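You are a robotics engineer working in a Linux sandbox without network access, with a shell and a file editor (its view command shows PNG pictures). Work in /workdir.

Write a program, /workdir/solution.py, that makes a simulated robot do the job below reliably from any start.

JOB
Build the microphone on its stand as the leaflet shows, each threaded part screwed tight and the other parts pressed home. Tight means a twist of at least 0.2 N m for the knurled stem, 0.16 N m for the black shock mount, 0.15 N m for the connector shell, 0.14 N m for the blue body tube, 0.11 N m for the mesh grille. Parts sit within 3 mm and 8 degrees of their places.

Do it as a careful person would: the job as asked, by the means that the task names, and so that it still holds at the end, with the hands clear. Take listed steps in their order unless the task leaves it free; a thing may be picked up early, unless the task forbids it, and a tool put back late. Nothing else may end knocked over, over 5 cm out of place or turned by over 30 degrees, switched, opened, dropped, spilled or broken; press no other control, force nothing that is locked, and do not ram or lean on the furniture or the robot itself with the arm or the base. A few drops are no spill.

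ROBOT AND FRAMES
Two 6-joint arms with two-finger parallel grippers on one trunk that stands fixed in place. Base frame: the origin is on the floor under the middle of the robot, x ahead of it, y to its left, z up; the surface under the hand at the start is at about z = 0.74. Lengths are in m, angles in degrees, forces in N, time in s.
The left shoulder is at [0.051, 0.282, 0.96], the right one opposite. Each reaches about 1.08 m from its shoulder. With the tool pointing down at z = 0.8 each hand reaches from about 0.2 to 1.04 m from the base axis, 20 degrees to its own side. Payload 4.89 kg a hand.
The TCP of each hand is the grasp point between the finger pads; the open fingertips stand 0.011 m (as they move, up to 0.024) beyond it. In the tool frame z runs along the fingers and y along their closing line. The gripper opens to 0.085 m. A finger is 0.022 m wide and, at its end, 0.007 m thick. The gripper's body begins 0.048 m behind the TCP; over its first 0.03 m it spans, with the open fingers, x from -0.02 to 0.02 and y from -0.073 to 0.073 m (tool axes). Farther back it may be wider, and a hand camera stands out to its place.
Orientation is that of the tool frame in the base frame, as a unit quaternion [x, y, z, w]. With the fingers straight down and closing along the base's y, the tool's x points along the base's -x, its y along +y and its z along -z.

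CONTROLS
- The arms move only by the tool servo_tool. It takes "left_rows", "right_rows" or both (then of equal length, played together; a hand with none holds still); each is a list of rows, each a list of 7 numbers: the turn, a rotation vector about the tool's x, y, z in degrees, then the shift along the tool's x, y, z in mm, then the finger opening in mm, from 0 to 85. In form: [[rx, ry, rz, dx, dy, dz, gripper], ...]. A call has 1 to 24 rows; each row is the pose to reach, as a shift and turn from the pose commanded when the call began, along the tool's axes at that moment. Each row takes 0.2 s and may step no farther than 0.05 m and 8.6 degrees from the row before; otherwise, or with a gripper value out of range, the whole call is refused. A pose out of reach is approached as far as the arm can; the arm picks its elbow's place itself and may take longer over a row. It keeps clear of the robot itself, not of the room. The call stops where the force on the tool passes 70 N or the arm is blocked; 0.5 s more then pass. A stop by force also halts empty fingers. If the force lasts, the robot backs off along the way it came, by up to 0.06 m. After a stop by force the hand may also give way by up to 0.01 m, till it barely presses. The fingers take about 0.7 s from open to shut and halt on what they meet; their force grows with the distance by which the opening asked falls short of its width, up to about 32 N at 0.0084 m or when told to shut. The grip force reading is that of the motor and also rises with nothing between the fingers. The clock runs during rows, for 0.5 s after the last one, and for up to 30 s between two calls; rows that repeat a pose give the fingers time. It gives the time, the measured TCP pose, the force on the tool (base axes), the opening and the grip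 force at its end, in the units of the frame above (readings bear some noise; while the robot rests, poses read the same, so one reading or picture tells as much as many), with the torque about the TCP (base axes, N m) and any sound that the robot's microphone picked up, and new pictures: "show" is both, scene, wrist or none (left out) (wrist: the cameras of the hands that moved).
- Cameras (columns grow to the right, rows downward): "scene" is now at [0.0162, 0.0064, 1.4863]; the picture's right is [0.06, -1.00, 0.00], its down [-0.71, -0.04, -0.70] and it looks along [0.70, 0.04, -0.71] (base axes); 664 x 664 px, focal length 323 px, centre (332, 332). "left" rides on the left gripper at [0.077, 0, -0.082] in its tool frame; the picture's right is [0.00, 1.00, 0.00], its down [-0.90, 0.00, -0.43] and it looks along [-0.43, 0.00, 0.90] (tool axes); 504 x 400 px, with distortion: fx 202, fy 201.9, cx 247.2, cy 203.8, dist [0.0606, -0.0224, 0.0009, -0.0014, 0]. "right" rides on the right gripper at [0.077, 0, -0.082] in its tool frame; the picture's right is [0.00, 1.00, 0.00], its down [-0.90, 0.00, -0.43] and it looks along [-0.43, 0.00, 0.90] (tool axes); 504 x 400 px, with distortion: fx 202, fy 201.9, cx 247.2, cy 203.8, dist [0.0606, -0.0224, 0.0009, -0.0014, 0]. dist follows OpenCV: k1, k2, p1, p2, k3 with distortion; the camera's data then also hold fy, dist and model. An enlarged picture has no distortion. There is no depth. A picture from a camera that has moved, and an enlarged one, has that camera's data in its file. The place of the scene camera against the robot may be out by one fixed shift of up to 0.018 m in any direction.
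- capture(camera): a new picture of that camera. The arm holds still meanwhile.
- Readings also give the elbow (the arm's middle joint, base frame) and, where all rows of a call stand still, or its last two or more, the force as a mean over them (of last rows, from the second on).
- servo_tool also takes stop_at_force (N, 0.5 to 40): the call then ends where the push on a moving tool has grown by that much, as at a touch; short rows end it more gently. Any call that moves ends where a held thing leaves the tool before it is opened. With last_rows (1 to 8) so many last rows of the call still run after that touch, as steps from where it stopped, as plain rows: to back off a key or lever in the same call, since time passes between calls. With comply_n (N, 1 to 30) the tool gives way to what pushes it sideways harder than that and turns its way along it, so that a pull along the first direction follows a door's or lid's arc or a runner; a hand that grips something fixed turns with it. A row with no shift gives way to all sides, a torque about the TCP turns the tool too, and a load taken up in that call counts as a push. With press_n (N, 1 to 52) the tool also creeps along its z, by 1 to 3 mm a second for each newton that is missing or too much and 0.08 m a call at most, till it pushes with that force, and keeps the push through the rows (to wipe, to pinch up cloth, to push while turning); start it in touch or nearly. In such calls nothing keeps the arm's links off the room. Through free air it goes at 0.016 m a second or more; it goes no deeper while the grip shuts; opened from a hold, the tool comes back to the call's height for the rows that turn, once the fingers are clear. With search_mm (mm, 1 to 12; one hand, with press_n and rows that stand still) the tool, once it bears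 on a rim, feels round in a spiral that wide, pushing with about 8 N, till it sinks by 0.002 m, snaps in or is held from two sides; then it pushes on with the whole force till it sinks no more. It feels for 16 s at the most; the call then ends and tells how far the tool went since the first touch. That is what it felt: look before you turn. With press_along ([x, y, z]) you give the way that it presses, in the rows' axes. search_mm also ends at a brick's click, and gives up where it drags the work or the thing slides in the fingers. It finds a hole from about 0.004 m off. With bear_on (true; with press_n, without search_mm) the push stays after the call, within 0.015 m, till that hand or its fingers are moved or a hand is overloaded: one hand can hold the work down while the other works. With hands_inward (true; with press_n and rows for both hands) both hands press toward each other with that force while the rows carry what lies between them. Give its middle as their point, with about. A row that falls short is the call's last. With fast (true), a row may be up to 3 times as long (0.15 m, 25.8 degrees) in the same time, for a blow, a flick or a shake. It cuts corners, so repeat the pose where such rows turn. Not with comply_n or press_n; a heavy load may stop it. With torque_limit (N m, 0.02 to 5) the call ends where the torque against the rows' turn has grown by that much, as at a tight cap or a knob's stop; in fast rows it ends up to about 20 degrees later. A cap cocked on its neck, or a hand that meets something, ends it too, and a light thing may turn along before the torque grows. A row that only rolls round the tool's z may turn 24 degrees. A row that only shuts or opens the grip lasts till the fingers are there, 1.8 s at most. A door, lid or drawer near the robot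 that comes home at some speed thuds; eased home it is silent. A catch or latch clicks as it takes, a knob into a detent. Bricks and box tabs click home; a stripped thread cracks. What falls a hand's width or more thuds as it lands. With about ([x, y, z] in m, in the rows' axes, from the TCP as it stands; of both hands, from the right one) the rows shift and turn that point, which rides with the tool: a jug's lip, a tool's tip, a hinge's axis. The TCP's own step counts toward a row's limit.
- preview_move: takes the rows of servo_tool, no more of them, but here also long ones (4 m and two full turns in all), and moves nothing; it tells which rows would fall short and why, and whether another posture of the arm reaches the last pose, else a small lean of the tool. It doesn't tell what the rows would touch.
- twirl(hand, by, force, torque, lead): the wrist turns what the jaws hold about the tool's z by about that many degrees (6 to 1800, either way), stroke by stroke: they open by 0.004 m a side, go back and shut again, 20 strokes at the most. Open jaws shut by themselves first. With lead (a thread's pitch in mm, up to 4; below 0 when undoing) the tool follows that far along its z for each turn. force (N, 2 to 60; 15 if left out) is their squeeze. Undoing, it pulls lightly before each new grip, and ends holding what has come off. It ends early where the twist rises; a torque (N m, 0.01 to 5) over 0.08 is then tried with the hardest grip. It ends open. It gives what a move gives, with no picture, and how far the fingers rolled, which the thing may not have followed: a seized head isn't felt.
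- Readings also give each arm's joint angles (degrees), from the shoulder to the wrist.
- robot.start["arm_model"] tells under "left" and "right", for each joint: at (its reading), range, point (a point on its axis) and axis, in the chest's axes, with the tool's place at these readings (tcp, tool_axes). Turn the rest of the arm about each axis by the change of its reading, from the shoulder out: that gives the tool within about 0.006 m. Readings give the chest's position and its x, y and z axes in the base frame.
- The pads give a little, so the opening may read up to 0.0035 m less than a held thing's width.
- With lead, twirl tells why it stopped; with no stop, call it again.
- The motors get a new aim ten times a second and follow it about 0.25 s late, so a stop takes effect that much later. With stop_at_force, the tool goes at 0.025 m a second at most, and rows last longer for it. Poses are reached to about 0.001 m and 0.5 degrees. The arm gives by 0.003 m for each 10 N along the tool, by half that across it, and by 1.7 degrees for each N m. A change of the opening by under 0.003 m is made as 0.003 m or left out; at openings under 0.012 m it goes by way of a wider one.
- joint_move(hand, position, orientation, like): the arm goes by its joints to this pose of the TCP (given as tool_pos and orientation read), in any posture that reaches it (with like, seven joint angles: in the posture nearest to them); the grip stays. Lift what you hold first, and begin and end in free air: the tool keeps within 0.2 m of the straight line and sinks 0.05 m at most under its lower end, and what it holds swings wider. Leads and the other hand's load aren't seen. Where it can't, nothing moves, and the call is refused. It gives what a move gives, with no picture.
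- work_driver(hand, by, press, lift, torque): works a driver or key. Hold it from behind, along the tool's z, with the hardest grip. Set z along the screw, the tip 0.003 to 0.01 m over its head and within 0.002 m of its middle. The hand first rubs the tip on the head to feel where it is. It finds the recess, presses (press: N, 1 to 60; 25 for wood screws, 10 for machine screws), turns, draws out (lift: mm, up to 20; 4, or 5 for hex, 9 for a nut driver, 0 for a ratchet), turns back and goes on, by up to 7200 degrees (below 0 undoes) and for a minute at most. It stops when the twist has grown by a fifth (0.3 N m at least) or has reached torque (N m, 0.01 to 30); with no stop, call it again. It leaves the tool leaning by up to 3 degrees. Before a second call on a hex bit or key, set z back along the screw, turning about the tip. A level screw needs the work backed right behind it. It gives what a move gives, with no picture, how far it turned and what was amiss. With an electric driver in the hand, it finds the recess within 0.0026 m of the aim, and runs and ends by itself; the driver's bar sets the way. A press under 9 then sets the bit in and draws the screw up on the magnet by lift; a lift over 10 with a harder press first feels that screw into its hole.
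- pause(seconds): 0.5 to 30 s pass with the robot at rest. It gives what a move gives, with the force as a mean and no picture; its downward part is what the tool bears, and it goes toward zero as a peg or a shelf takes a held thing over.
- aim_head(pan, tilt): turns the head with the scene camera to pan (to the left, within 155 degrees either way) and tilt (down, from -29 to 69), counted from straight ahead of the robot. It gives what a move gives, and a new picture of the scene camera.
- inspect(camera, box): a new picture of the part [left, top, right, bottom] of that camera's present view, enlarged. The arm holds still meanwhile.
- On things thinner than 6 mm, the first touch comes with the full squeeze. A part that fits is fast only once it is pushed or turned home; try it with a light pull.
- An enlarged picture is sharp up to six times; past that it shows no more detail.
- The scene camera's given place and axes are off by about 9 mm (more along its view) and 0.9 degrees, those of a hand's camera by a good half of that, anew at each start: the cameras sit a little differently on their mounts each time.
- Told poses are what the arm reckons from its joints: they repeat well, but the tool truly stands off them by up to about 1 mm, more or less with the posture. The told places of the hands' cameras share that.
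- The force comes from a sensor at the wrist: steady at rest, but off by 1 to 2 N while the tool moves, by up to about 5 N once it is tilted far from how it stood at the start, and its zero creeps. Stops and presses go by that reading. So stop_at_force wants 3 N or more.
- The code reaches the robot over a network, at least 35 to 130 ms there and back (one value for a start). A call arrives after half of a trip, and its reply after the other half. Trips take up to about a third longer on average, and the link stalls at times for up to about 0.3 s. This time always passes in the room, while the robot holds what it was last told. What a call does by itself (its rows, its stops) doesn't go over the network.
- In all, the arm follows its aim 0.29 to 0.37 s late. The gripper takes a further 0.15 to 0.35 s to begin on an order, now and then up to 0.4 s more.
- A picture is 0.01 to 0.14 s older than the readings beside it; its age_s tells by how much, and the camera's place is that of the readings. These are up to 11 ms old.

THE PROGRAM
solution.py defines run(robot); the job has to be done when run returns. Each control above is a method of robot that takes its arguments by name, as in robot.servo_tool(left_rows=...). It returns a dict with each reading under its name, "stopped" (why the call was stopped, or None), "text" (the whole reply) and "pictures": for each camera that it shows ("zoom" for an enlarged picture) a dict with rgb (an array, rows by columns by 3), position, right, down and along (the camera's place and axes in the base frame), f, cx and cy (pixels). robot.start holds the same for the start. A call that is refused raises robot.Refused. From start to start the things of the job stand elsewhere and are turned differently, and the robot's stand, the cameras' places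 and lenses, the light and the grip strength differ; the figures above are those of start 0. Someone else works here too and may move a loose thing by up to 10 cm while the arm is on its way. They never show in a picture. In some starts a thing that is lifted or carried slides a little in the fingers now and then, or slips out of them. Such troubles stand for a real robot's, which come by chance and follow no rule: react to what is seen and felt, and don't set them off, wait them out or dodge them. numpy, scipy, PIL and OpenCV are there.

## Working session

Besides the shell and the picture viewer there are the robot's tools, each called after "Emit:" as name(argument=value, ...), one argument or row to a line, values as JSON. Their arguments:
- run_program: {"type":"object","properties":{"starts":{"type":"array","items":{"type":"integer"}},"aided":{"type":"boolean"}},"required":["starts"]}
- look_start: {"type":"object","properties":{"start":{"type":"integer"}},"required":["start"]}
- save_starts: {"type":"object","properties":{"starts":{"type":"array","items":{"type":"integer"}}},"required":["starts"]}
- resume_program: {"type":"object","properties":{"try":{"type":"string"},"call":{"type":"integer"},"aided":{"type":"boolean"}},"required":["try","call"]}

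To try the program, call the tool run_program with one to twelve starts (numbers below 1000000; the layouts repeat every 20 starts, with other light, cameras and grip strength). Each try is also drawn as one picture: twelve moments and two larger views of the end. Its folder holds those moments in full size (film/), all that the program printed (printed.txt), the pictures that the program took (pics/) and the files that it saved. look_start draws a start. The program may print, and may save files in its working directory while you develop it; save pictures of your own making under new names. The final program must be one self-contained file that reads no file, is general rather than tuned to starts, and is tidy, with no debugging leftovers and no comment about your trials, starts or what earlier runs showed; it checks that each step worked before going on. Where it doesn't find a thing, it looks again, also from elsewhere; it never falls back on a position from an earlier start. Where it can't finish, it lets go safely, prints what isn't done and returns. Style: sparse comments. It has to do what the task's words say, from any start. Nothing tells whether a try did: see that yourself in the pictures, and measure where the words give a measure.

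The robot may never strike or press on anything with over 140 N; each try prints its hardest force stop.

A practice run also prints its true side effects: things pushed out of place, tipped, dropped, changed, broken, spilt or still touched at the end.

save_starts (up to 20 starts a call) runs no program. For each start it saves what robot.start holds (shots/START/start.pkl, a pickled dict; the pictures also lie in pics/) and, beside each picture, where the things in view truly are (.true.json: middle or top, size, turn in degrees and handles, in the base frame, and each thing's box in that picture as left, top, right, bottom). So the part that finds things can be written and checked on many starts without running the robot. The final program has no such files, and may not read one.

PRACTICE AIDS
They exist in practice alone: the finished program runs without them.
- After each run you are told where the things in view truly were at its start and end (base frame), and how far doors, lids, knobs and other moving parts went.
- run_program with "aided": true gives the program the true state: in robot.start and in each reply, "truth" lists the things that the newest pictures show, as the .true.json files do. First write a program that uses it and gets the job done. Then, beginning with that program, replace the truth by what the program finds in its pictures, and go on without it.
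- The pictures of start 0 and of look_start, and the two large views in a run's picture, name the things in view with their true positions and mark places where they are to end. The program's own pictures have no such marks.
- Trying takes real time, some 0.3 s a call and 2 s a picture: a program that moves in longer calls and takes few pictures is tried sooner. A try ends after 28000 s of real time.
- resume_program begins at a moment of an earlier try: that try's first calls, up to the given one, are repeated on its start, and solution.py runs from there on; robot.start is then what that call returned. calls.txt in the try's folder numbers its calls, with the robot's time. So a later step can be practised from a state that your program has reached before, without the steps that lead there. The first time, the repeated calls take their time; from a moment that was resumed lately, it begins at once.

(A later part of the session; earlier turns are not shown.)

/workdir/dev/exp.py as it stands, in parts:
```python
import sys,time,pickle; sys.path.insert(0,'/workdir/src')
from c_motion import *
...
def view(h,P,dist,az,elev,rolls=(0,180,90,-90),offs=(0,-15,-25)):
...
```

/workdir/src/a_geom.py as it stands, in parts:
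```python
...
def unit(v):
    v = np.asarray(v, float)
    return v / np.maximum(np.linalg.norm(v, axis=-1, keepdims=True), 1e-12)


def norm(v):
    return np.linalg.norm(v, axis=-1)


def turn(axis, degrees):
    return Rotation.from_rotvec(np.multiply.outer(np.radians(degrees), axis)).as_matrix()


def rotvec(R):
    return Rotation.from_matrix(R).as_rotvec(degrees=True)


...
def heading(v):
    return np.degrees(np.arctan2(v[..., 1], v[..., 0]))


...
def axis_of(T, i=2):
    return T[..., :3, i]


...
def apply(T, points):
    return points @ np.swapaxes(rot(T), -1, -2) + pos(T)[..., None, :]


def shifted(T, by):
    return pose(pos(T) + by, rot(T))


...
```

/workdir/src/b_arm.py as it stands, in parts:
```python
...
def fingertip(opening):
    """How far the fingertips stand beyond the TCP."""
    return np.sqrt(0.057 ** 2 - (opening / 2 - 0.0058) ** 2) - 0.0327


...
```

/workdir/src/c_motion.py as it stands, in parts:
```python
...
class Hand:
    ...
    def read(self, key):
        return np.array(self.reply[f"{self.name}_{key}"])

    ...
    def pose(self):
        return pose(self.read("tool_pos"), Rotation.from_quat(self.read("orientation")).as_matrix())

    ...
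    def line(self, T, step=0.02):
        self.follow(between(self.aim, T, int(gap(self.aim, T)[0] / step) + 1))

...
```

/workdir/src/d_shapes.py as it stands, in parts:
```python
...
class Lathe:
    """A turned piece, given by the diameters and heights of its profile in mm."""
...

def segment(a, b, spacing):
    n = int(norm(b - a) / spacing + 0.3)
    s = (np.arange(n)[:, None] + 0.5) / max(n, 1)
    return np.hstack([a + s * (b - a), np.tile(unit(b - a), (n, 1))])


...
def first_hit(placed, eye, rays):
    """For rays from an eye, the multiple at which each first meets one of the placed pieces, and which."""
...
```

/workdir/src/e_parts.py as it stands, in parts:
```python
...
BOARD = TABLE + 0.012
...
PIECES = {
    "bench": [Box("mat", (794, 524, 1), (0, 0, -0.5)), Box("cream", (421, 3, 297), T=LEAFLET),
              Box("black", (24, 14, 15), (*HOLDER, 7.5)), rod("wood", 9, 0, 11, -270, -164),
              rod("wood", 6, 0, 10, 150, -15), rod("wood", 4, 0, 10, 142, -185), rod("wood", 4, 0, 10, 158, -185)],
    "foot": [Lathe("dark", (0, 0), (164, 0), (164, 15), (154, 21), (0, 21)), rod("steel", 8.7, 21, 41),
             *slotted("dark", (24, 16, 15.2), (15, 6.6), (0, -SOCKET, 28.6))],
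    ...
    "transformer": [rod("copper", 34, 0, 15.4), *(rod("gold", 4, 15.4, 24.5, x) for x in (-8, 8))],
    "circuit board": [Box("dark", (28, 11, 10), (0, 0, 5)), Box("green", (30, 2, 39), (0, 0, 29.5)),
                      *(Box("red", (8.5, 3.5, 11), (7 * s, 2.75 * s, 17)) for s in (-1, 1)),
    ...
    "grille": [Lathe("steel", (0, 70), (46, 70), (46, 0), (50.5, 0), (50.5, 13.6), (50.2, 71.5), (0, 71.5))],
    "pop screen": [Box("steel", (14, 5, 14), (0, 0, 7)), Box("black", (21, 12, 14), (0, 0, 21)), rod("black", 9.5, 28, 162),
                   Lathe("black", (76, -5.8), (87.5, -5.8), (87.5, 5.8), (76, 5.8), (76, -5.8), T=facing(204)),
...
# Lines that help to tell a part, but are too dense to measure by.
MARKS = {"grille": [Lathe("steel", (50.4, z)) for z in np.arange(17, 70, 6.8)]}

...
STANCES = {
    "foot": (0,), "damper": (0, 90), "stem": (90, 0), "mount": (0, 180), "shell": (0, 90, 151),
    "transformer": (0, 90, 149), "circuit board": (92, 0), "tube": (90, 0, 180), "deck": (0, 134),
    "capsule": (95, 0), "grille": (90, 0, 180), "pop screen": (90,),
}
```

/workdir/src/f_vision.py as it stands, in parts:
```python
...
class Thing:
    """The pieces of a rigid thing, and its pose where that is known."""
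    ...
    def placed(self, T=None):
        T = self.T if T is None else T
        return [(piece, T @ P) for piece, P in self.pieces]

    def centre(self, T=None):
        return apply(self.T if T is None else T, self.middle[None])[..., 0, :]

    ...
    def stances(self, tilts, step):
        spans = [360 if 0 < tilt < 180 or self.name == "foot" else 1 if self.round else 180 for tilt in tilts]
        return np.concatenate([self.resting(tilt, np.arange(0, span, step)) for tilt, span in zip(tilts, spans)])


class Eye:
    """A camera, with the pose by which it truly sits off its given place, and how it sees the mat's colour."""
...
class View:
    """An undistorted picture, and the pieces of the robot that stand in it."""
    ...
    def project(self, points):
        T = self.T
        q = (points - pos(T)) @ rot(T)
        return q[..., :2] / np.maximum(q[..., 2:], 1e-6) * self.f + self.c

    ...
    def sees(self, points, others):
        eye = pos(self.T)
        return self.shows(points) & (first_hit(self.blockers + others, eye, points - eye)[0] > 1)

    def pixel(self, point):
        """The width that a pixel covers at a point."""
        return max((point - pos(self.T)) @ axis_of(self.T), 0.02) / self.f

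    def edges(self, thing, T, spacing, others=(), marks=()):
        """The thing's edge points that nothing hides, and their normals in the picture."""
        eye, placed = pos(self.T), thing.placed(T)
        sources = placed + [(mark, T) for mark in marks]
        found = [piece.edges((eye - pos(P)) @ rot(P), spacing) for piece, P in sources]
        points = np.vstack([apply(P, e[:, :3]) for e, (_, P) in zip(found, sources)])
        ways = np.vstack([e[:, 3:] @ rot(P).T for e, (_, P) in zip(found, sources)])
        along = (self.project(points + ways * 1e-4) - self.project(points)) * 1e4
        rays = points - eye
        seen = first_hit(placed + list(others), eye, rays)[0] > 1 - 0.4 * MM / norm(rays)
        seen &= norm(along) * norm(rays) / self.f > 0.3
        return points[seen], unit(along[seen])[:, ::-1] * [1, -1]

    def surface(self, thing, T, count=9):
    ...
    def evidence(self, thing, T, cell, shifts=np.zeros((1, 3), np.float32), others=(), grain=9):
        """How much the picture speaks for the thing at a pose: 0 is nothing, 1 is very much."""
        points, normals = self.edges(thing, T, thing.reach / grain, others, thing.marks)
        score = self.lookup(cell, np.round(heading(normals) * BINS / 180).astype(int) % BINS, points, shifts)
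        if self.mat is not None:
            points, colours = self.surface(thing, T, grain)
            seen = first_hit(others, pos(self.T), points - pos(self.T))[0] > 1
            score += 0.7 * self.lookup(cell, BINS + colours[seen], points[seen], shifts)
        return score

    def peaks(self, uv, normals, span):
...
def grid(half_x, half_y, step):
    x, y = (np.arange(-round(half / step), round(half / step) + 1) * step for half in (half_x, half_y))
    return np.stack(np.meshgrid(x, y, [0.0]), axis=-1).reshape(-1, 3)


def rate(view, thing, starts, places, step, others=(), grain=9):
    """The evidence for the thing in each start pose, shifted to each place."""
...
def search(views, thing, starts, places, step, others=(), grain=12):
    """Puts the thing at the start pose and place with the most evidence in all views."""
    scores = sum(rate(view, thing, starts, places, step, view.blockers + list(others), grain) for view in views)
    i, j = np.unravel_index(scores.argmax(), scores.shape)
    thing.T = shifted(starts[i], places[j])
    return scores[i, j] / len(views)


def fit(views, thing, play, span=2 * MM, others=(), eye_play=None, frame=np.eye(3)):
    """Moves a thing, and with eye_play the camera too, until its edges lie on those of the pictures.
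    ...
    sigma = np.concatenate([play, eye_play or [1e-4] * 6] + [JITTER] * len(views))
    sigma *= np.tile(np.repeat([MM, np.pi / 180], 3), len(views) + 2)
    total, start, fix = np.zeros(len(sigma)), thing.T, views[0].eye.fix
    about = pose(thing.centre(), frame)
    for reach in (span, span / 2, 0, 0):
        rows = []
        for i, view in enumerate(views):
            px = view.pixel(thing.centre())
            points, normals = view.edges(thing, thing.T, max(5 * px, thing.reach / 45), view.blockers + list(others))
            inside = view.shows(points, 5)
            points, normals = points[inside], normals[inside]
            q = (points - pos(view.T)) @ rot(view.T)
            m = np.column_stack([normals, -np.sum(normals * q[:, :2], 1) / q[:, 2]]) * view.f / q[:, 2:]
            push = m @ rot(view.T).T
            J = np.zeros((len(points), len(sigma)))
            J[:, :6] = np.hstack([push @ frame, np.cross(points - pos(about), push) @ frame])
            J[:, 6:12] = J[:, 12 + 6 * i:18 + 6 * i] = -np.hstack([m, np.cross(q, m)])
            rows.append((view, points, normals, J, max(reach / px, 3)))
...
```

View /workdir/start0/pics/000_scene.png

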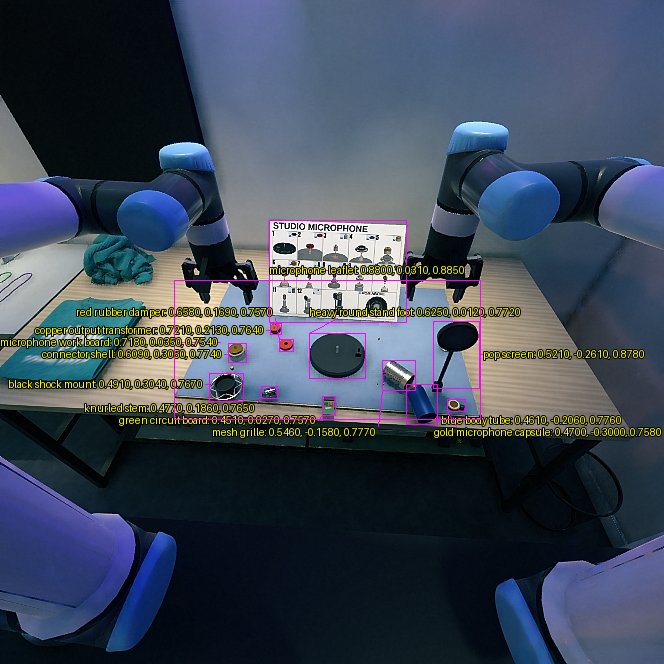

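```bash
cd /workdir; cat > dev/vt.py <<'EOF'
import sys,pickle,time,glob,json; sys.path.insert(0,'/workdir/src')
from f_vision import *
np.set_printoptions(precision=3,suppress=True,linewidth=200)
OLD={'circuit board':'pcb','pop screen':'pop','bench':'board'}
SETS=(100,102,107,201,203,204,205,206,208,209,211,214,217)
def load(s):
    L,T=pickle.load(open(f'/workdir/data/{s}.pkl','rb'))
    for p in L: p['rgb']=cv2.imdecode(p['png'],1)
    return L,{n:T.get(OLD.get(n,n)) for n in PIECES}
def fingers(tool,width):
    half,tip=width/2/MM,fingertip(width)/MM
    return [(Box('black',(26,18,70),(0,s*(half+8),tip-34)),tool) for s in (-1,1)]
def draw(view,models,others=(),gain=1.6,zoom=1):
    raw=getattr(view,'raw',view.rgb)
    im=np.clip(255*(raw/255.)**(1/gain),0,255).astype(np.uint8)
    im=cv2.resize(im,None,fx=zoom,fy=zoom,interpolation=cv2.INTER_CUBIC)
    for m in models:
        if m.T is None: continue
        px=view.pixel(m.centre()); P,n=view.edges(m,m.T,max(5*px/zoom,m.reach/100),view.blockers+list(others))
        for u in view.project(P):
            u=(u+.5)*zoom-.5
            if np.abs(u).max()<5000: cv2.circle(im,tuple(np.round(u*16).astype(int)),10,(255,255,0),-1,cv2.LINE_AA,4)
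    return im
def sheet(ims,cols,out='/tmp/m1.png'):
    h=max(i.shape[0] for i in ims); w=max(i.shape[1] for i in ims); rows=-(-len(ims)//cols)
    W=np.zeros((rows*h,cols*w,3),np.uint8)
    for k,i in enumerate(ims): W[k//cols*h:k//cols*h+i.shape[0],k%cols*w:k%cols*w+i.shape[1]]=i
    cv2.imwrite(out,W[...,::-1])
def mkview(p,eye):
    v=View(p,eye,fingers(p['tool'],p['width']) if p.get('tool') is not None else ()); v.raw=p['rgb']; return v
EOF
cat > dev/t_bench.py <<'EOF'
from vt import *
ims=[]
for s in SETS:
    L,T=load(s); eye=Eye('scene'); v=mkview(L[0],eye); t0=time.time()
    b=Thing('bench'); starts=pose([0,0,BOARD],turn(EZ,np.arange(-110,-69,2.)))
    sc=search([v],b,starts,grid(.3,.3,.008)+[.7,0,0],.008,grain=40)
    p0=pos(b.T).copy(); y0=heading(axis_of(b.T,0))
    for span in (.015,.006): m=fit([v],b,[15,15,1e-3,1e-3,1e-3,2],span,eye_play=[.1,.1,8,1,1,1])
    t=T['bench']; print(s,'%.2f'%sc,m,((p0-t['centre'])/MM)[:2].round(),((pos(b.T)-t['centre'])/MM)[:2].round(),round(y0-t['yaw'],1),round(heading(axis_of(b.T,0))-t['yaw'],1),pos(eye.fix)/MM,rotvec(rot(eye.fix)),'%.1fs'%(time.time()-t0))
    c=v.project(pos(b.T)).astype(int); im=draw(v,[b],zoom=1.5); c=(c*1.5).astype(int); ims.append(im[max(0,c[1]-240):c[1]+160,max(0,c[0]-320):c[0]+320])
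sheet(ims[3:9],2)
EOF
cd dev; python t_bench.py
```

```text
100 0.60 [0.78] [-2. 21.] [ 1. 20.] -1.0 -0.4 [-0.     0.    -1.961] [0.183 0.071 0.071] 1.2s
102 0.60 [0.824] [14.  7.] [3. 9.] 0.0 -0.6 [ 0.001 -0.01   1.064] [-0.774 -0.091  0.031] 1.1s
107 0.49 [0.736] [-4. -4.] [  1. -18.] -1.0 0.4 [ 0.044  0.01  14.309] [ 0.048  0.936 -0.797] 0.9s
201 0.57 [0.852] [-5. 10.] [-1. 12.] 0.0 0.5 [  0.007   0.013 -14.407] [ 0.21  -0.175  0.36 ] 1.0s
203 0.41 [0.747] [30. 23.] [13. 19.] 2.0 1.3 [-0.013 -0.035  1.133] [-1.399  0.523 -0.823] 1.1s
204 0.52 [0.8] [-29.  -2.] [-13.  -2.] -1.0 -1.1 [-0.001  0.007 -8.525] [ 0.531  0.073 -0.037] 1.0s
205 0.64 [0.798] [-12.  20.] [-9. 13.] 0.0 0.8 [ 0.002 -0.     0.601] [ 0.104  0.568 -0.486] 1.1s
206 0.54 [0.772] [-14.   8.] [-16.  -7.] -1.0 0.4 [ 0.043  0.033 17.727] [-0.296  0.757 -1.188] 1.0s
208 0.46 [0.805] [12. -6.] [ 29. -10.] 1.0 0.6 [ -0.001   0.009 -11.285] [ 0.767  0.102 -0.205] 1.1s
209 0.65 [0.833] [ 2. -8.] [-2. -3.] 0.0 -1.1 [ 0.009 -0.01  -4.704] [-0.451 -0.392  0.338] 1.0s
211 0.51 [0.819] [-0.  0.] [-9. -2.] 0.0 0.4 [ 0.008  0.017 13.402] [-0.541  0.334 -0.305] 1.1s
214 0.47 [0.742] [-16. -37.] [-40. -24.] 0.0 -0.6 [ 0.004 -0.02   9.694] [-1.44  -0.304  0.705] 1.0s
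217 0.61 [0.754] [-2. -9.] [-2. -2.] 0.0 -1.2 [ 0.002 -0.002 -0.788] [-0.338 -0.308  0.208] 1.1s
```

```bash
cd /workdir/dev; cat > t_parts.py <<'EOF'
from vt import *
PARTS=[n for n in PIECES if n not in ('bench','foot','pop screen')]
def prep(s):
    L,T=load(s); eye=Eye('scene'); V=[mkview(p,eye) for p in L[:7]]
    b=Thing('bench'); b.T=pose([*T['bench']['centre'][:2],BOARD],turn(EZ,T['bench']['yaw']))
    f=Thing('foot'); f.T=pose([*T['foot']['centre'][:2],BOARD],turn(EZ,T['foot']['yaw']))
    pop=Thing('pop screen'); pop.T=b.T@pose([*HOLDER*MM,.002])
    both=Thing('bench'); both.T=b.T; both.add('foot',inv(b.T)@f.T)
    for span in (.05,.03,.015): m=fit(V[:1],both,[1e-3]*6,span,eye_play=[12,12,12,1,1,1])
    for span in (.006,.003): m=fit(V,both,[1e-3]*6,span,eye_play=[5,5,5,.5,.5,.5])
    P=apply(b.T,grid(.38,.24,.01)); P=P[V[0].sees(P,b.placed()[1:2])]; uv=V[0].project(P).astype(int)
    eye.mat=np.median(V[0].rgb[uv[:,1],uv[:,0]],axis=0)
    for v in V: v.mat=eye.mat
    return V,T,b,f,pop,m
if __name__=='__main__':
  for s in map(int,sys.argv[1:]):
    V,T,b,f,pop,m=prep(s); tiles=V[1:]; t0=time.time(); print(s,m,V[0].mat)
    places=apply(b.T,grid(.43,.295,.004)); known=f.placed()+pop.placed()+b.placed()[1:]
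    C=np.array([v.project(places)/v.size-.5 for v in tiles]); own=np.abs(C).max(-1).argmin(0)
    for n in PARTS:
        th=Thing(n); starts=th.stances(STANCES[n][:1],15); S=np.zeros((len(starts),len(places)),np.float32)
        for k,v in enumerate(tiles): S[:,own==k]=rate(v,th,starts,places[own==k],.004)
        best=S.max(0); out=[]
        for _ in range(4):
            j=best.argmax(); th.T=shifted(starts[S[:,j].argmax()],places[j]); c=best[j]; best[norm(places-places[j])<.02]=-1; v=tiles[own[j]]
            for span in (.005,.002): m=fit([v],th,[4,4,1e-3,1e-3,1e-3,8],span,known)
            e=v.evidence(th,th.T,2,others=known,grain=16)[0]
            d=norm((th.centre()-T[n]['centre'])[:2])/MM if T[n] else -1
            out.append('%s%.2f %.2f %.2f %5.1f'%('*' if 0<=d<8 else ' ',c,e,m[0],d))
        print('  %-13s'%n,' |'.join(out))
    print('  %.1fs'%(time.time()-t0))
EOF
python t_parts.py 100 203 208
```

```text
100 [0.746 0.82  0.856 0.705 0.704 0.609 0.699] [114.221 134.721 165.771]
  damper        *1.00 0.98 0.92   0.6 | 0.33 0.00 0.00 223.0 | 0.31 0.21 0.60 150.4 | 0.29 0.00 0.00 343.0
  stem           0.82 0.00 0.00 463.8 | 0.80 0.00 0.00 518.5 | 0.80 0.00 0.00 521.6 | 0.74 0.00 0.00 512.5
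  mount         *0.87 0.81 0.60   0.6 | 0.53 0.01 0.00 540.4 | 0.51 0.23 0.12 447.2 | 0.50 0.32 0.25  19.9
  shell         *0.86 0.80 0.67   0.8 | 0.51 0.27 0.31 617.3 | 0.41 0.29 0.45 345.4 | 0.41 0.00 0.00 464.4
  transformer   *0.69 0.86 0.77   0.8 | 0.38 0.00 0.00 348.1 | 0.34 0.73 0.00 128.9 | 0.32 0.00 0.00 352.5
  circuit board *0.84 0.83 0.76   0.9 | 0.53 0.00 0.00 425.1 | 0.49 0.26 0.13 221.1 | 0.46 0.22 0.35 201.3
  tube          *0.79 0.80 0.72   0.8 | 0.44 0.33 0.31  21.7 | 0.37 0.20 0.12  22.1 | 0.32 0.19 0.12  17.4
  deck           0.75 0.00 0.00 331.1 | 0.71 0.00 0.00 315.9 | 0.71 0.00 0.00 350.3 | 0.71 0.00 0.00 336.3
  capsule       *0.77 0.81 0.75   0.7 | 0.57 0.34 0.33 632.2 | 0.52 0.00 0.00 473.8 | 0.50 0.00 0.00 423.7
  grille        *0.60 0.50 0.78   1.3 | 0.52 0.44 0.59  13.8 | 0.50 0.30 0.25 383.8 | 0.49 0.30 0.26 365.6
  12.3s
203 [0.727 0.711 0.719 0.644 0.671 0.568 0.606] [109.851 131.625 149.35 ]
  damper        *0.91 0.94 0.89   1.1 | 0.30 0.22 0.62 277.2 | 0.28 0.00 0.00 119.4 | 0.26 0.00 0.00 237.7
  stem           0.82 0.00 0.00 616.8 | 0.80 0.00 0.00 581.3 | 0.76 0.00 0.00 608.1 | 0.74 0.00 0.00 458.9
  mount         *0.83 0.78 0.58   2.3 | 0.63 0.47 0.33  16.6 | 0.54 0.00 0.00 563.5 | 0.46 0.36 0.49 546.4
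  shell         *0.76 0.73 0.60   1.4 | 0.44 0.23 0.37 418.4 | 0.36 0.00 0.00 371.5 | 0.35 0.20 0.43 249.5
  transformer   *0.74 0.76 0.71   2.2 | 0.35 0.16 0.43 394.1 | 0.34 0.00 0.00 398.7 | 0.33 0.00 0.00 483.5
  circuit board *0.74 0.60 0.52   2.9 | 0.48 0.00 0.00 410.2 | 0.44 0.21 0.41 409.5 | 0.43 0.24 0.39 377.4
  tube          *0.80 0.76 0.65   0.2 | 0.44 0.20 0.16  19.8 | 0.42 0.21 0.26  19.6 | 0.40 0.10 0.16  28.6
  deck          *0.88 0.84 0.70   0.9 | 0.72 0.00 0.00 275.4 | 0.71 0.00 0.00 285.0 | 0.70 0.00 0.00 299.5
  capsule       *0.71 0.78 0.60   1.4 | 0.50 0.25 0.25 484.6 | 0.45 0.00 0.00 387.4 | 0.44 0.00 0.00 452.8
  grille         0.56 0.32 0.14 209.5 | 0.55 0.34 0.27 184.2 | 0.51 0.33 0.26 170.6 | 0.51 0.35 0.24 262.5
  10.5s
208 [0.785 0.731 0.822 0.707 0.712 0.712 0.723] [110.166 131.445 152.118]
  damper        *0.97 0.98 0.94   1.7 | 0.32 0.27 0.64 578.6 | 0.31 0.25 0.74 210.2 | 0.23 0.00 0.00 374.8
  stem           0.78 0.68 0.44 270.7 | 0.77 0.00 0.00 189.0 | 0.77 0.00 0.00 188.9 | 0.76 0.67 0.38 259.3
  mount         *0.74 0.69 0.64   1.6 | 0.37 0.42 0.55 554.4 | 0.36 0.60 0.00 575.0 | 0.35 0.23 0.26 634.5
  shell         *0.84 0.85 0.75   0.8 | 0.43 0.23 0.29 468.3 | 0.42 0.34 0.23 469.5 | 0.41 0.33 0.46 379.7
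  transformer   *0.83 0.87 0.75   2.1 | 0.34 0.20 0.50 549.6 | 0.31 0.00 0.00 448.1 | 0.29 0.00 0.00 255.2
  circuit board *0.83 0.82 0.66   0.3 | 0.45 0.24 0.13 156.3 | 0.43 0.00 0.00 202.0 | 0.43 0.19 0.28 173.8
  tube          *0.76 0.79 0.69   0.6 | 0.42 0.27 0.19  24.0 | 0.40 0.34 0.32  17.7 | 0.34 0.25 0.21  31.6
  deck          *0.97 0.92 0.74   0.3 | 0.74 0.00 0.00 389.4 | 0.69 0.00 0.00 407.1 | 0.69 0.00 0.00 404.5
  capsule       *0.79 0.81 0.75   1.7 | 0.50 0.36 0.42 477.4 | 0.46 0.00 0.00 111.1 | 0.42 0.00 0.00 143.6
  grille        *0.77 0.71 0.75   0.6 | 0.54 0.39 0.37  20.7 | 0.50 0.37 0.22  22.2 | 0.49 0.39 0.29  18.0
  10.9s
```

```bash
cd /workdir/dev; python - <<'EOF'
import re
s=open('t_parts.py').read()
s=s.replace("""        for k,v in enumerate(tiles): S[:,own==k]=rate(v,th,starts,places[own==k],.004)""","""        for k,v in enumerate(tiles):
            ok=(own==k)&v.sees(places+th.centre(starts).mean(0),known); S[:,ok]=rate(v,th,starts,places[ok],.004)""")
s=s.replace("""        print('  %-13s'%n,' |'.join(out))""","""        if not out[0].startswith('*') or n in('grille','stem') or max(float(o[6:10]) for o in out[1:] if float(o.split()[-1])>30 or 1)>.5: print('  %-13s'%n,' |'.join(out))""")
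open('t_parts.py','w').write(s)
EOF
(python t_parts.py 100 102 107 201 203 204 205 > /tmp/a.txt &  python t_parts.py 206 208 209 211 214 217 > /tmp/b.txt; wait); cat /tmp/a.txt /tmp/b.txt | grep -v '^  [0-9.]*s$'
```

```text
100 [0.746 0.82  0.856 0.705 0.704 0.609 0.699] [114.221 134.721 165.771]
  stem           0.72 0.36 0.25 356.9 | 0.69 0.35 0.22 368.6 | 0.66 0.53 0.39 154.2 | 0.66 0.43 0.27 551.8
  deck           0.50 0.18 0.20 694.4 | 0.46 0.19 0.17 180.6 | 0.40 0.12 0.25 205.4 | 0.40 0.05 0.20 325.5
  grille        *0.61 0.50 0.78   1.3 | 0.52 0.44 0.59  13.8 | 0.50 0.30 0.25 383.8 | 0.49 0.30 0.26 365.6
102 [0.777 0.818 0.845 0.722 0.755 0.578 0.647] [108.175 132.891 158.121]
  stem          *0.82 0.78 0.66   1.6 | 0.72 0.43 0.23 400.5 | 0.67 0.47 0.27 447.7 | 0.66 0.44 0.32 469.0
  capsule        0.64 0.27 0.27 711.3 | 0.59 0.26 0.29 728.1 | 0.50 0.21 0.29 706.4 | 0.39 0.08 0.29 409.1
  grille         0.49 0.31 0.28 138.0 | 0.48 0.14 0.06 172.1 | 0.47 0.21 0.10 184.8 | 0.46 0.24 0.39 201.4
107 [0.724 0.768 0.847 0.678 0.716 0.582 0.724] [101.421 123.011 137.745]
  stem           0.65 0.45 0.33  14.9 | 0.64 0.20 0.03 455.0 | 0.64 0.40 0.24  20.6 | 0.63 0.43 0.22 747.0
  capsule        0.58 0.32 0.31 662.2 | 0.48 0.22 0.29 651.6 | 0.48 0.17 0.33 693.8 | 0.46 0.67 0.57  10.5
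  grille         0.51 0.40 0.45 168.6 |*0.50 0.41 0.76   1.3 | 0.50 0.31 0.28 567.7 | 0.50 0.35 0.28 587.0
201 [0.833 0.8   0.786 0.743 0.819 0.666 0.784] [126.672 146.498 168.545]
  stem           0.74 0.49 0.44 290.5 | 0.72 0.50 0.41 434.6 | 0.68 0.59 0.38 435.8 |*0.66 0.72 0.66   0.8
  mount         *0.86 0.86 0.69   4.2 | 0.42 0.32 0.24 684.5 | 0.42 0.52 0.40  13.4 | 0.38 0.22 0.26  21.3
  tube           0.19 0.07 0.43 578.1 | 0.19 0.01 0.36 245.4 | 0.18 -0.03 0.39 498.5 | 0.17 -0.07 0.36 730.1
  grille         0.46 0.25 0.24 410.8 | 0.45 0.38 0.50   9.6 | 0.44 0.18 0.21 416.3 | 0.43 0.33 0.27  83.0
203 [0.727 0.711 0.719 0.644 0.671 0.568 0.606] [109.851 131.625 149.35 ]
  stem           0.70 0.49 0.30 755.0 | 0.69 0.45 0.25 773.2 | 0.65 0.36 0.23 740.2 | 0.64 0.47 0.21 522.5
  grille         0.56 0.32 0.14 209.5 | 0.55 0.34 0.27 184.2 | 0.51 0.35 0.24 262.5 | 0.51 0.33 0.26 170.6
204 [0.766 0.794 0.837 0.678 0.696 0.65  0.644] [132.415 141.717 157.685]
  stem           0.78 0.60 0.36 625.2 | 0.74 0.64 0.48 610.2 |*0.72 0.66 0.58   2.9 | 0.70 0.56 0.37 547.9
  grille        *0.54 0.47 0.77   3.8 | 0.50 0.28 0.16 301.5 | 0.49 0.25 0.17 214.7 | 0.49 0.18 0.09 576.0
205 [0.787 0.837 0.814 0.739 0.785 0.609 0.784] [139.434 145.201 153.248]
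  stem           0.90 0.80 0.44 434.3 | 0.86 0.78 0.23 455.6 |*0.81 0.77 0.66   1.9 | 0.79 0.63 0.18 442.2
  circuit board  0.46 0.31 0.13 170.3 | 0.38 0.06 0.34 484.9 | 0.37 0.20 0.36 730.6 | 0.37 0.30 0.12 160.3
  grille        *0.81 0.80 0.79   2.1 | 0.64 0.56 0.47  24.1 | 0.63 0.49 0.27  12.4 | 0.59 0.33 0.18  23.3
206 [0.751 0.81  0.829 0.677 0.712 0.64  0.726] [127.863 152.274 172.406]
  stem           0.80 0.63 0.29 158.4 | 0.74 0.63 0.27 173.2 | 0.72 0.56 0.27 137.8 |*0.71 0.63 0.62   0.5
  grille        *0.69 0.63 0.72   0.1 | 0.59 0.50 0.38  13.7 | 0.49 0.28 0.24  20.4 | 0.49 0.43 0.45  20.9
208 [0.785 0.731 0.822 0.707 0.712 0.712 0.723] [110.166 131.445 152.118]
  stem           0.78 0.68 0.44 270.7 | 0.77 0.67 0.38 259.3 | 0.74 0.64 0.37 293.9 | 0.71 0.63 0.45 282.3
  grille        *0.76 0.71 0.75   0.6 | 0.55 0.39 0.37  20.7 | 0.50 0.37 0.22  22.2 | 0.50 0.36 0.22  21.5
209 [0.806 0.858 0.885 0.75  0.715 0.679 0.683] [150.151 168.373 186.828]
  stem           0.95 0.83 0.40 545.1 | 0.87 0.70 0.22 570.1 | 0.77 0.69 0.22 544.3 |*0.76 0.79 0.68   0.8
  mount         *0.88 0.78 0.63   1.6 | 0.56 0.51 0.40  15.9 | 0.47 0.34 0.21 446.2 | 0.37 0.27 0.27  17.2
  tube          *0.44 0.56 0.55   5.7 |*0.36 1.00 0.90   0.6 | 0.35 0.02 0.11  23.6 | 0.28 0.08 0.20  32.1
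  grille        *0.79 0.78 0.82   1.0 | 0.58 0.51 0.42  18.5 | 0.55 0.43 0.42  26.8 | 0.45 0.36 0.26  18.6
211 [0.779 0.752 0.81  0.689 0.695 0.688 0.724] [109.842 133.607 154.088]
  stem           0.65 0.27 0.08 505.8 | 0.65 0.46 0.24 210.2 | 0.63 0.49 0.33 462.4 | 0.62 0.28 0.22 529.6
  grille         0.53 0.35 0.29 597.9 | 0.51 0.28 0.17 542.9 | 0.49 0.39 0.51  14.5 | 0.48 0.29 0.19 576.3
214 [0.744 0.796 0.847 0.739 0.768 0.695 0.727] [144.168 160.667 179.911]
  stem           0.80 0.64 0.37 440.3 |*0.79 0.71 0.57   1.6 | 0.77 0.67 0.46 456.4 | 0.75 0.67 0.39 430.7
  tube          *0.89 0.99 0.81   0.6 | 0.40 0.51 0.38  14.9 | 0.31 0.25 0.31 163.3 | 0.29 0.19 0.33  73.2
  grille        *0.77 0.73 0.77   0.7 | 0.54 0.51 0.53  21.7 | 0.50 0.37 0.28  22.3 | 0.47 0.35 0.18  20.7
217 [0.749 0.82  0.841 0.753 0.75  0.678 0.765] [116.994 146.617 173.074]
  stem           0.84 0.74 0.28 445.4 | 0.79 0.73 0.40 438.1 | 0.78 0.68 0.63  10.7 | 0.74 0.53 0.22 464.0
  tube          *0.85 0.97 0.82   0.7 | 0.47 0.41 0.43  21.1 |*0.33 0.62 0.40   5.3 | 0.30 0.19 0.26  21.4
  grille        *0.61 0.60 0.82   1.1 | 0.49 0.46 0.51  12.9 | 0.45 0.29 0.30  37.0 | 0.44 0.32 0.23  20.5
```

```bash
cd /workdir/dev; cat > t_crop.py <<'EOF'
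from vt import *
ims=[]
for n in sys.argv[1].split(','):
  for s in SETS[:12]:
    L,T=load(s); t=T[n]
    if not t: ims.append(np.zeros((160,160,3),np.uint8)); continue
    V=[mkview(p,Eye('s')) for p in L[1:7]]
    best=None
    for p,v in zip(L[1:7],V):
        tt=p['truth'].get(OLD.get(n,n))
        if tt:
            b=np.array(tt['box'],float); c=(b[:2]+b[2:])/2; d=np.abs(c/v.size-.5).max()
            if best is None or d<best[0]: best=(d,v,c,max(b[2:]-b[:2]))
    if not best: ims.append(np.zeros((160,160,3),np.uint8)); continue
    _,v,c,w=best; w=int(w*1.5); im=cv2.getRectSubPix(v.raw,(w,w),tuple(c)); im=cv2.resize(im,(160,160),interpolation=cv2.INTER_AREA)
    cv2.putText(im,str(s),(2,12),0,.45,(255,255,0)); ims.append(im)
sheet(ims,6)
EOF
python t_crop.py stem,grille
```

```text
Traceback (most recent call last):
  File "/workdir/dev/t_crop.py", line 12, in <module>
    b=np.array(tt['box'],float); c=(b[:2]+b[2:])/2; d=np.abs(c/v.size-.5).max()
               ~~^^^^^^^
KeyError: 'box'
```

View /tmp/m1.png

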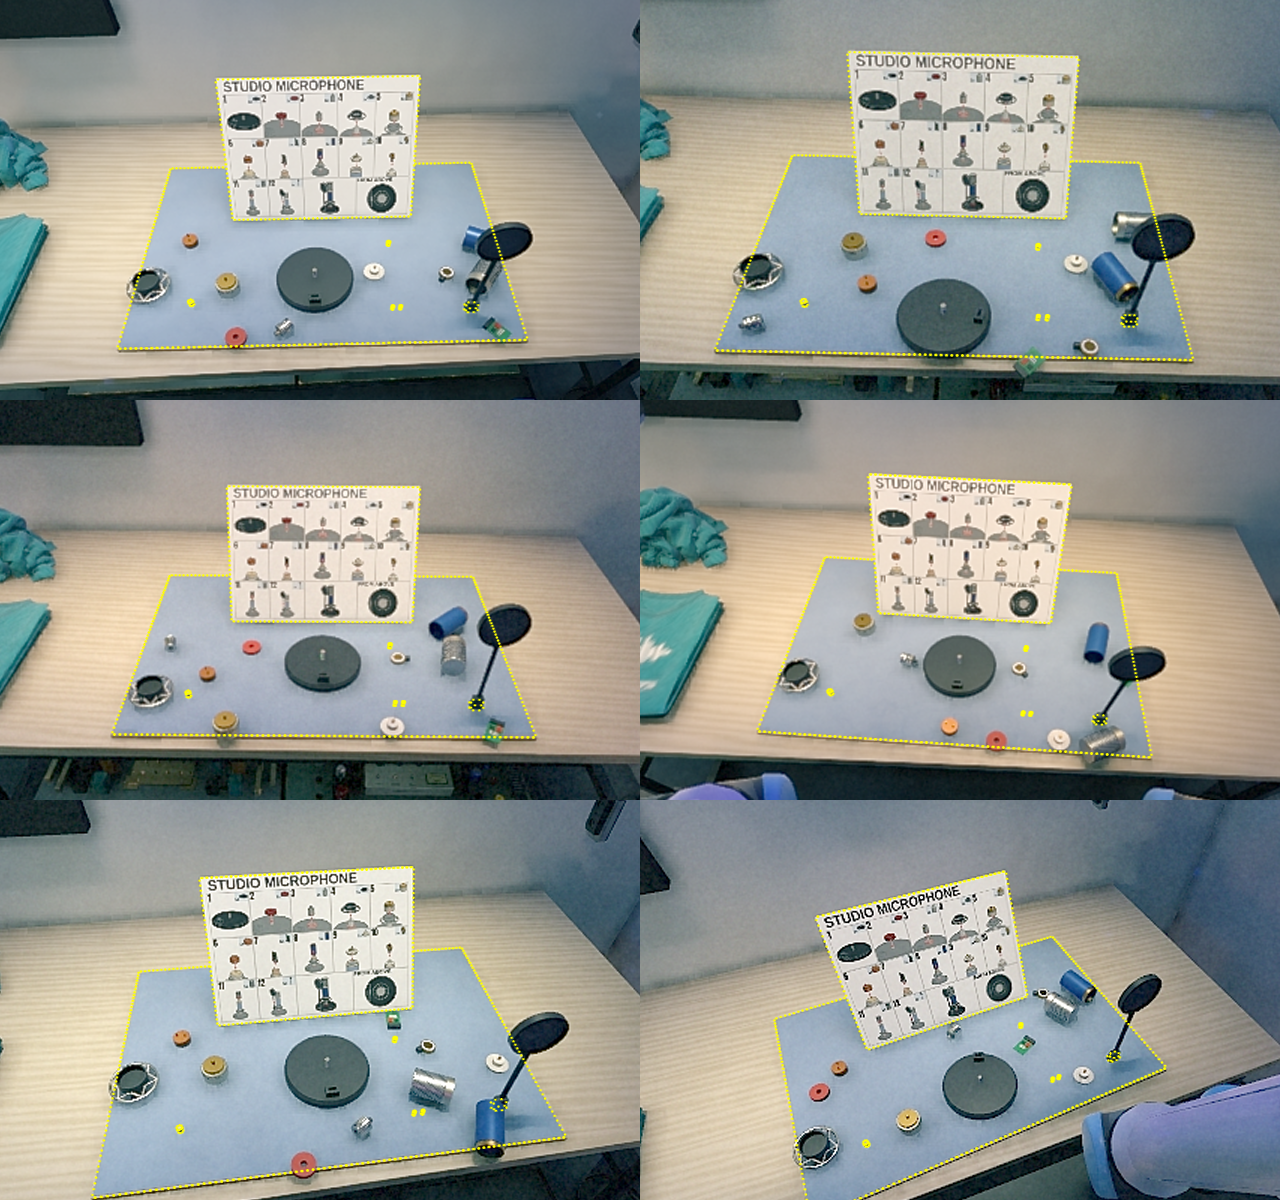

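```bash
cd /workdir/dev; cat > t_crop.py <<'EOF'
from t_parts import *
import os
def cached(s):
    f=f'/tmp/prep{s}.pkl'
    if not os.path.exists(f):
        V,T,b,ft,pop,m=prep(s); pickle.dump((V[0].eye.fix,V[0].eye.mat,b.T,ft.T,pop.T),open(f,'wb'))
    fix,mat,bT,fT,pT=pickle.load(open(f,'rb')); L,T=load(s); eye=Eye('scene'); eye.fix,eye.mat=fix,mat
    b,ft,pop=Thing('bench'),Thing('foot'),Thing('pop screen'); b.T,ft.T,pop.T=bT,fT,pT
    return [mkview(p,eye) for p in L[:7]],T,b,ft,pop
if __name__=='__main__':
  ims={}
  for s in SETS[:12]:
    V,T,b,f,pop=cached(s)
    for n in sys.argv[1].split(','):
        t=T[n]
        if not t: ims[n,s]=np.zeros((160,160,3),np.uint8); continue
        c=np.array(t['centre']); v=min(V[1:],key=lambda v:np.abs(v.project(c)/v.size-.5).max())
        w=int(max(t['size'])*1.7/v.pixel(c)); im=cv2.getRectSubPix(v.raw,(w,w),tuple(v.project(c))); im=cv2.resize(im,(160,160),interpolation=cv2.INTER_CUBIC)
        cv2.putText(im,str(s),(2,12),0,.45,(255,255,0)); ims[n,s]=im
  sheet([ims[k] for k in sorted(ims)],6)
EOF
python t_crop.py stem,grille
```

```text
(no output)
```

View /tmp/m1.png

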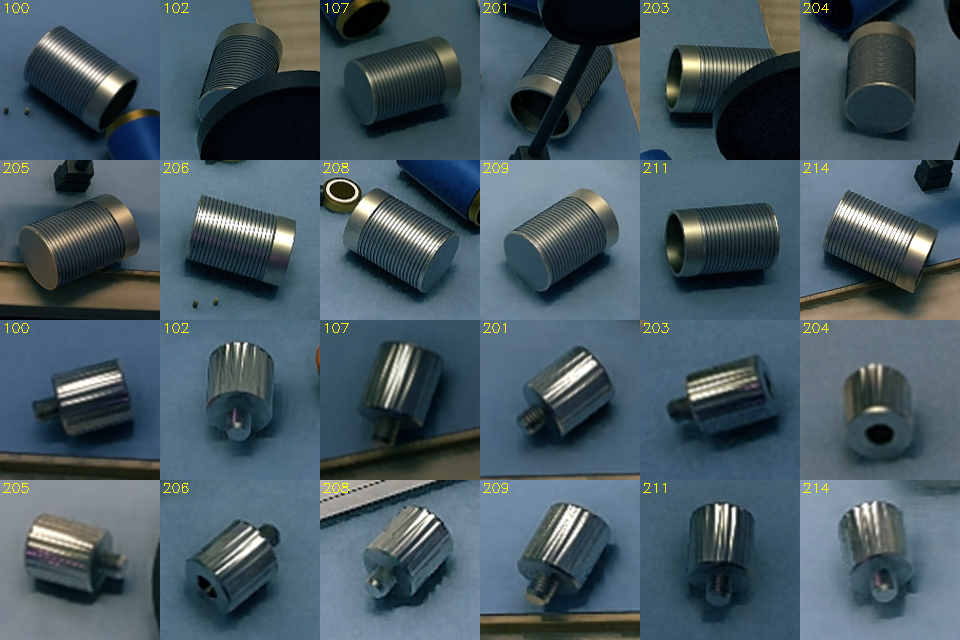

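```bash
cd /workdir
python - <<'EOF'
s=open('/workdir/src/f_vision.py').read()
s=s.replace('''        seen = first_hit(placed + list(others), eye, rays)[0] > 1 - 0.4 * MM / norm(rays)
        seen &= norm(along) * norm(rays) / self.f > 0.3
        return points[seen], unit(along[seen])[:, ::-1] * [1, -1]
''','''        own = first_hit(placed, eye, rays)[0] > 1 - 0.4 * MM / norm(rays)
        own &= norm(along) * norm(rays) / self.f > 0.3
        seen = own & (first_hit(others, eye, rays)[0] > 1 - 0.4 * MM / norm(rays))
        return points[seen], unit(along[seen])[:, ::-1] * [1, -1], own.sum()
''')
s=s.replace('''"""The thing's edge points that nothing hides, and their normals in the picture."""''','''"""The thing's edge points that nothing hides, their normals in the picture, and how many there could be."""''')
s=s.replace('''        points, normals = self.edges(thing, T, thing.reach / grain, others, thing.marks)
''','''        points, normals, count = self.edges(thing, T, thing.reach / grain, others, thing.marks)
''')
s=s.replace('''points[seen], shifts)
        return score
''','''points[seen], shifts)
        return score * min(1, len(normals) / (0.5 * count + 1))
''')
s=s.replace('''            points, normals = view.edges(thing, thing.T, max(5 * px, thing.reach / 45), view.blockers + list(others))
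''','''            points, normals, _ = view.edges(thing, thing.T, max(5 * px, thing.reach / 45), view.blockers + list(others))
''')
open('/workdir/src/f_vision.py','w').write(s)
s=open('/workdir/src/e_parts.py').read()
s=s.replace('''MARKS = {"grille": [Lathe("steel", (50.4, z)) for z in np.arange(17, 70, 6.8)]}''','''MARKS = {"grille": [Lathe("steel", (50.4, z)) for z in np.arange(17, 70, 6.8)],
         "stem": [Line(26.2, angle, 2, 26) for angle in range(0, 360, 24)]}''')
open('/workdir/src/e_parts.py','w').write(s)
s=open('/workdir/src/d_shapes.py').read()
s=s.replace('''def segment(a, b, spacing):''','''class Line:
    """An upright line on a cylinder, given by its diameter, bearing and ends in mm."""

    def __init__(self, diameter, bearing, *heights):
        self.ends = [turn(EZ, bearing) @ [diameter / 2 * MM, 0, z * MM] for z in heights]

    def edges(self, eye, spacing):
        return segment(*self.ends, spacing)


def segment(a, b, spacing):''')
open('/workdir/src/d_shapes.py','w').write(s)
s=open('/workdir/dev/vt.py').read()
s=s.replace("P,n=view.edges","P,n,_=view.edges")
open('/workdir/dev/vt.py','w').write(s)
EOF
cat > dev/t_find.py <<'EOF'
from t_crop import *
ORDER=("damper","tube","transformer","deck","shell","circuit board","capsule","mount","grille","stem")
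def find(views,th,tilts,places,known,step=.004,count=8):
    starts=th.stances(tilts,12); lift=th.centre(starts).mean(0)
    own=np.abs([v.project(places)/v.size-.5 for v in views]).max(-1).argmin(0)
    S=np.full((len(starts),len(places)),-1,np.float32)
    for k,v in enumerate(views):
        ok=np.flatnonzero(own==k); ok=ok[np.isinf(first_hit(v.blockers+known,pos(v.T),places[ok]+lift-pos(v.T))[0])]
        S[:,ok]=rate(v,th,starts,places[ok],step)
    best=S.max(0); out=[]
    for _ in range(count):
        j=best.argmax(); c=best[j]; best[norm(places-places[j])<.012]=-1; v=views[own[j]]
        search([v],th,th.stances(tilts,6),places[j]+grid(.006,.006,.002),.002,known)
        for span in (.003,.0015): m=fit([v],th,[3,3,1e-3,1e-3,1e-3,5],span,known)[0]
        e=v.evidence(th,th.T,2,others=known,grain=16)[0]
        out.append((e+m,e,m,c,th.T))
    return sorted(out,key=lambda o:-o[0])
for s in map(int,sys.argv[1:]):
    V,T,b,f,pop=cached(s); t0=time.time()
    places=apply(b.T,grid(.42,.285,.004)); known=f.placed()+pop.placed()+b.placed()[1:]; line=[]
    for n in ORDER:
        th=Thing(n); out=find(V[1:],th,STANCES[n][:1],places,known,count=8 if n in('grille','stem') else 4)
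        D=[norm((th.centre(o[4])-T[n]['centre'])[:2])/MM if T[n] else 999 for o in out]
        false=max([o[0] for o,d in zip(out,D) if d>30],default=0)
        line.append('%s %s%.2f+%.2f/%.2f'%(n[:4],'' if D[0]<5 else '!!%d '%D[0],out[0][1],out[0][2],false))
        if out[0][0]>1.1: th.T=out[0][4]; known+=th.placed()
    print(s,' | '.join(line),'%.0fs'%(time.time()-t0))
EOF
cd dev; export OMP_NUM_THREADS=1 OPENBLAS_NUM_THREADS=1; (python t_find.py 100 102 107 201 203 204 205 > /tmp/a.txt &  python t_find.py 206 208 209 211 214 217 > /tmp/b.txt; wait); cat /tmp/a.txt /tmp/b.txt
```

```text
100 damp 0.98+0.92/0.81 | tube 0.80+0.72/0.00 | tran 0.86+0.77/0.35 | deck !!181 0.24+0.19/0.43 | shel 0.80+0.67/0.56 | circ 0.83+0.76/0.46 | caps 0.83+0.78/0.44 | moun 0.81+0.60/0.00 | gril 0.50+0.79/0.56 | stem 0.71+0.75/0.83 14s
102 damp 0.99+0.93/0.00 | tube 0.94+0.80/0.00 | tran 0.82+0.72/0.70 | deck 0.88+0.75/0.20 | shel 0.82+0.62/0.00 | circ 0.60+0.52/0.61 | caps !!81 0.19+0.37/0.56 | moun 0.80+0.64/0.00 | gril !!13 0.48+0.60/0.59 | stem 0.76+0.66/0.94 16s
107 damp 0.92+0.79/0.89 | tube 0.79+0.68/0.00 | tran 0.85+0.74/0.67 | deck 0.88+0.72/0.28 | shel 0.80+0.67/0.36 | circ 0.57+0.53/0.64 | caps 0.72+0.62/0.52 | moun 0.72+0.55/0.00 | gril 0.40+0.64/0.86 | stem 0.60+0.54/0.85 14s
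201 damp 1.02+0.93/0.96 | tube !!577 0.07+0.42/0.50 | tran 0.89+0.81/0.86 | deck 0.94+0.76/0.37 | shel 0.89+0.73/0.28 | circ 0.69+0.65/0.64 | caps 0.85+0.79/0.68 | moun 0.86+0.69/0.00 | gril 0.49+0.69/0.57 | stem 0.77+0.66/1.16 17s
203 damp 0.94+0.89/0.83 | tube 0.77+0.66/0.00 | tran 0.76+0.71/0.63 | deck 0.84+0.70/0.29 | shel 0.73+0.60/0.53 | circ 0.60+0.52/0.66 | caps 0.78+0.59/0.50 | moun 0.78+0.58/0.00 | gril !!262 0.35+0.24/0.59 | stem 0.63+0.61/1.01 17s
204 damp 0.95+0.91/0.82 | tube 0.72+0.68/0.55 | tran 0.77+0.73/0.62 | deck 0.82+0.70/0.32 | shel 0.84+0.74/0.53 | circ 0.73+0.69/0.65 | caps 0.90+0.74/0.00 | moun 0.75+0.53/0.00 | gril 0.47+0.76/0.49 | stem 0.60+0.57/0.75 15s
205 damp 0.94+0.81/0.84 | tube 0.81+0.74/0.37 | tran 0.91+0.71/0.71 | deck 1.01+0.82/0.00 | shel 0.94+0.69/0.50 | circ !!171 0.33+0.23/0.56 | caps 0.84+0.76/0.65 | moun 0.79+0.64/0.66 | gril 0.80+0.79/0.62 | stem !!10 0.74+0.67/1.01 16s
206 damp 0.95+0.81/0.94 | tube 0.74+0.66/0.00 | tran 0.86+0.77/0.83 | deck 0.89+0.74/0.67 | shel 0.86+0.71/0.50 | circ 0.71+0.66/0.52 | caps 0.75+0.71/0.65 | moun 0.78+0.63/0.58 | gril 0.63+0.71/0.00 | stem 0.67+0.62/0.87 15s
208 damp 0.98+0.94/0.94 | tube 0.79+0.69/0.52 | tran 0.87+0.75/0.73 | deck 0.92+0.74/0.70 | shel 0.85+0.75/0.59 | circ 0.81+0.66/0.57 | caps 0.78+0.74/0.48 | moun 0.69+0.64/0.00 | gril 0.71+0.75/0.00 | stem 0.69+0.55/0.97 16s
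209 damp 1.03+0.95/0.91 | tube 0.92+0.90/0.00 | tran 0.91+0.81/0.72 | deck 0.77+0.76/0.55 | shel 0.93+0.78/0.56 | circ 0.77+0.70/0.53 | caps 0.84+0.70/0.62 | moun 0.79+0.63/0.55 | gril 0.78+0.82/0.00 | stem 0.80+0.68/1.03 15s
211 damp 0.96+0.91/0.98 | tube 0.78+0.69/0.00 | tran 0.83+0.75/0.82 | deck 0.84+0.72/0.36 | shel 0.81+0.75/0.57 | circ 0.68+0.61/0.57 | caps 0.77+0.61/0.35 | moun 0.73+0.60/0.00 | gril 0.42+0.72/0.67 | stem !!428 0.39+0.54/0.93 16s
214 damp 0.94+0.83/0.96 | tube 0.99+0.81/0.00 | tran 0.91+0.77/0.75 | deck 0.93+0.75/0.61 | shel 0.91+0.69/0.50 | circ 0.79+0.81/0.53 | caps 0.84+0.77/0.51 | moun 0.70+0.60/0.00 | gril 0.73+0.77/0.00 | stem 0.74+0.57/1.05 16s
217 damp 1.00+0.93/0.92 | tube 0.97+0.82/0.00 | tran 0.89+0.79/0.77 | deck 0.92+0.74/0.37 | shel 0.90+0.69/0.69 | circ 0.75+0.70/0.57 | caps 0.77+0.74/0.58 | moun 0.68+0.58/0.00 | gril 0.60+0.82/0.00 | stem 0.80+0.66/0.87 15s
```

```bash
cd /workdir/dev; cat > t_dbg.py <<'EOF'
import sys; a=sys.argv[1:]; sys.argv=sys.argv[:1]
from t_find import *
ims=[]
for s,n in [(211,'stem'),(201,'stem'),(205,'stem'),(203,'grille')]:
    V,T,b,f,pop=cached(s); places=apply(b.T,grid(.42,.285,.004)); known=f.placed()+pop.placed()+b.placed()[1:]
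    for k in ORDER[:ORDER.index(n)]:
        th=Thing(k); out=find(V[1:],th,STANCES[k][:1],T[k]['centre']*np.array([1,1,0])+[0,0,BOARD]+grid(.02,.02,.004),known,count=1) if T[k] else [[0]]
        if out[0][0]>1.05: th.T=out[0][4]; known+=th.placed()
    th=Thing(n); out=find(V[1:],th,STANCES[n][:1],places,known,count=7)
    out+=find(V[1:],th,STANCES[n][:1],T[n]['centre']*np.array([1,1,0])+[0,0,BOARD]+grid(.008,.008,.004),known,count=1)
    for o in out:
        th.T=o[4]; c=th.centre(); v=min(V[1:],key=lambda v:np.abs(v.project(c)/v.size-.5).max()); w=int(th.reach*4/v.pixel(c)*2)
        im=cv2.getRectSubPix(draw(v,[th],zoom=2),(w,w),tuple(v.project(c)*2)); im=cv2.resize(im,(160,160),interpolation=cv2.INTER_AREA)
        cv2.putText(im,'%.2f %.2f c%.2f'%o[1:4],(2,12),0,.45,(255,0,0)); ims.append(im)
sheet(ims,8)
EOF
python t_dbg.py
```

```text
(no output)
```

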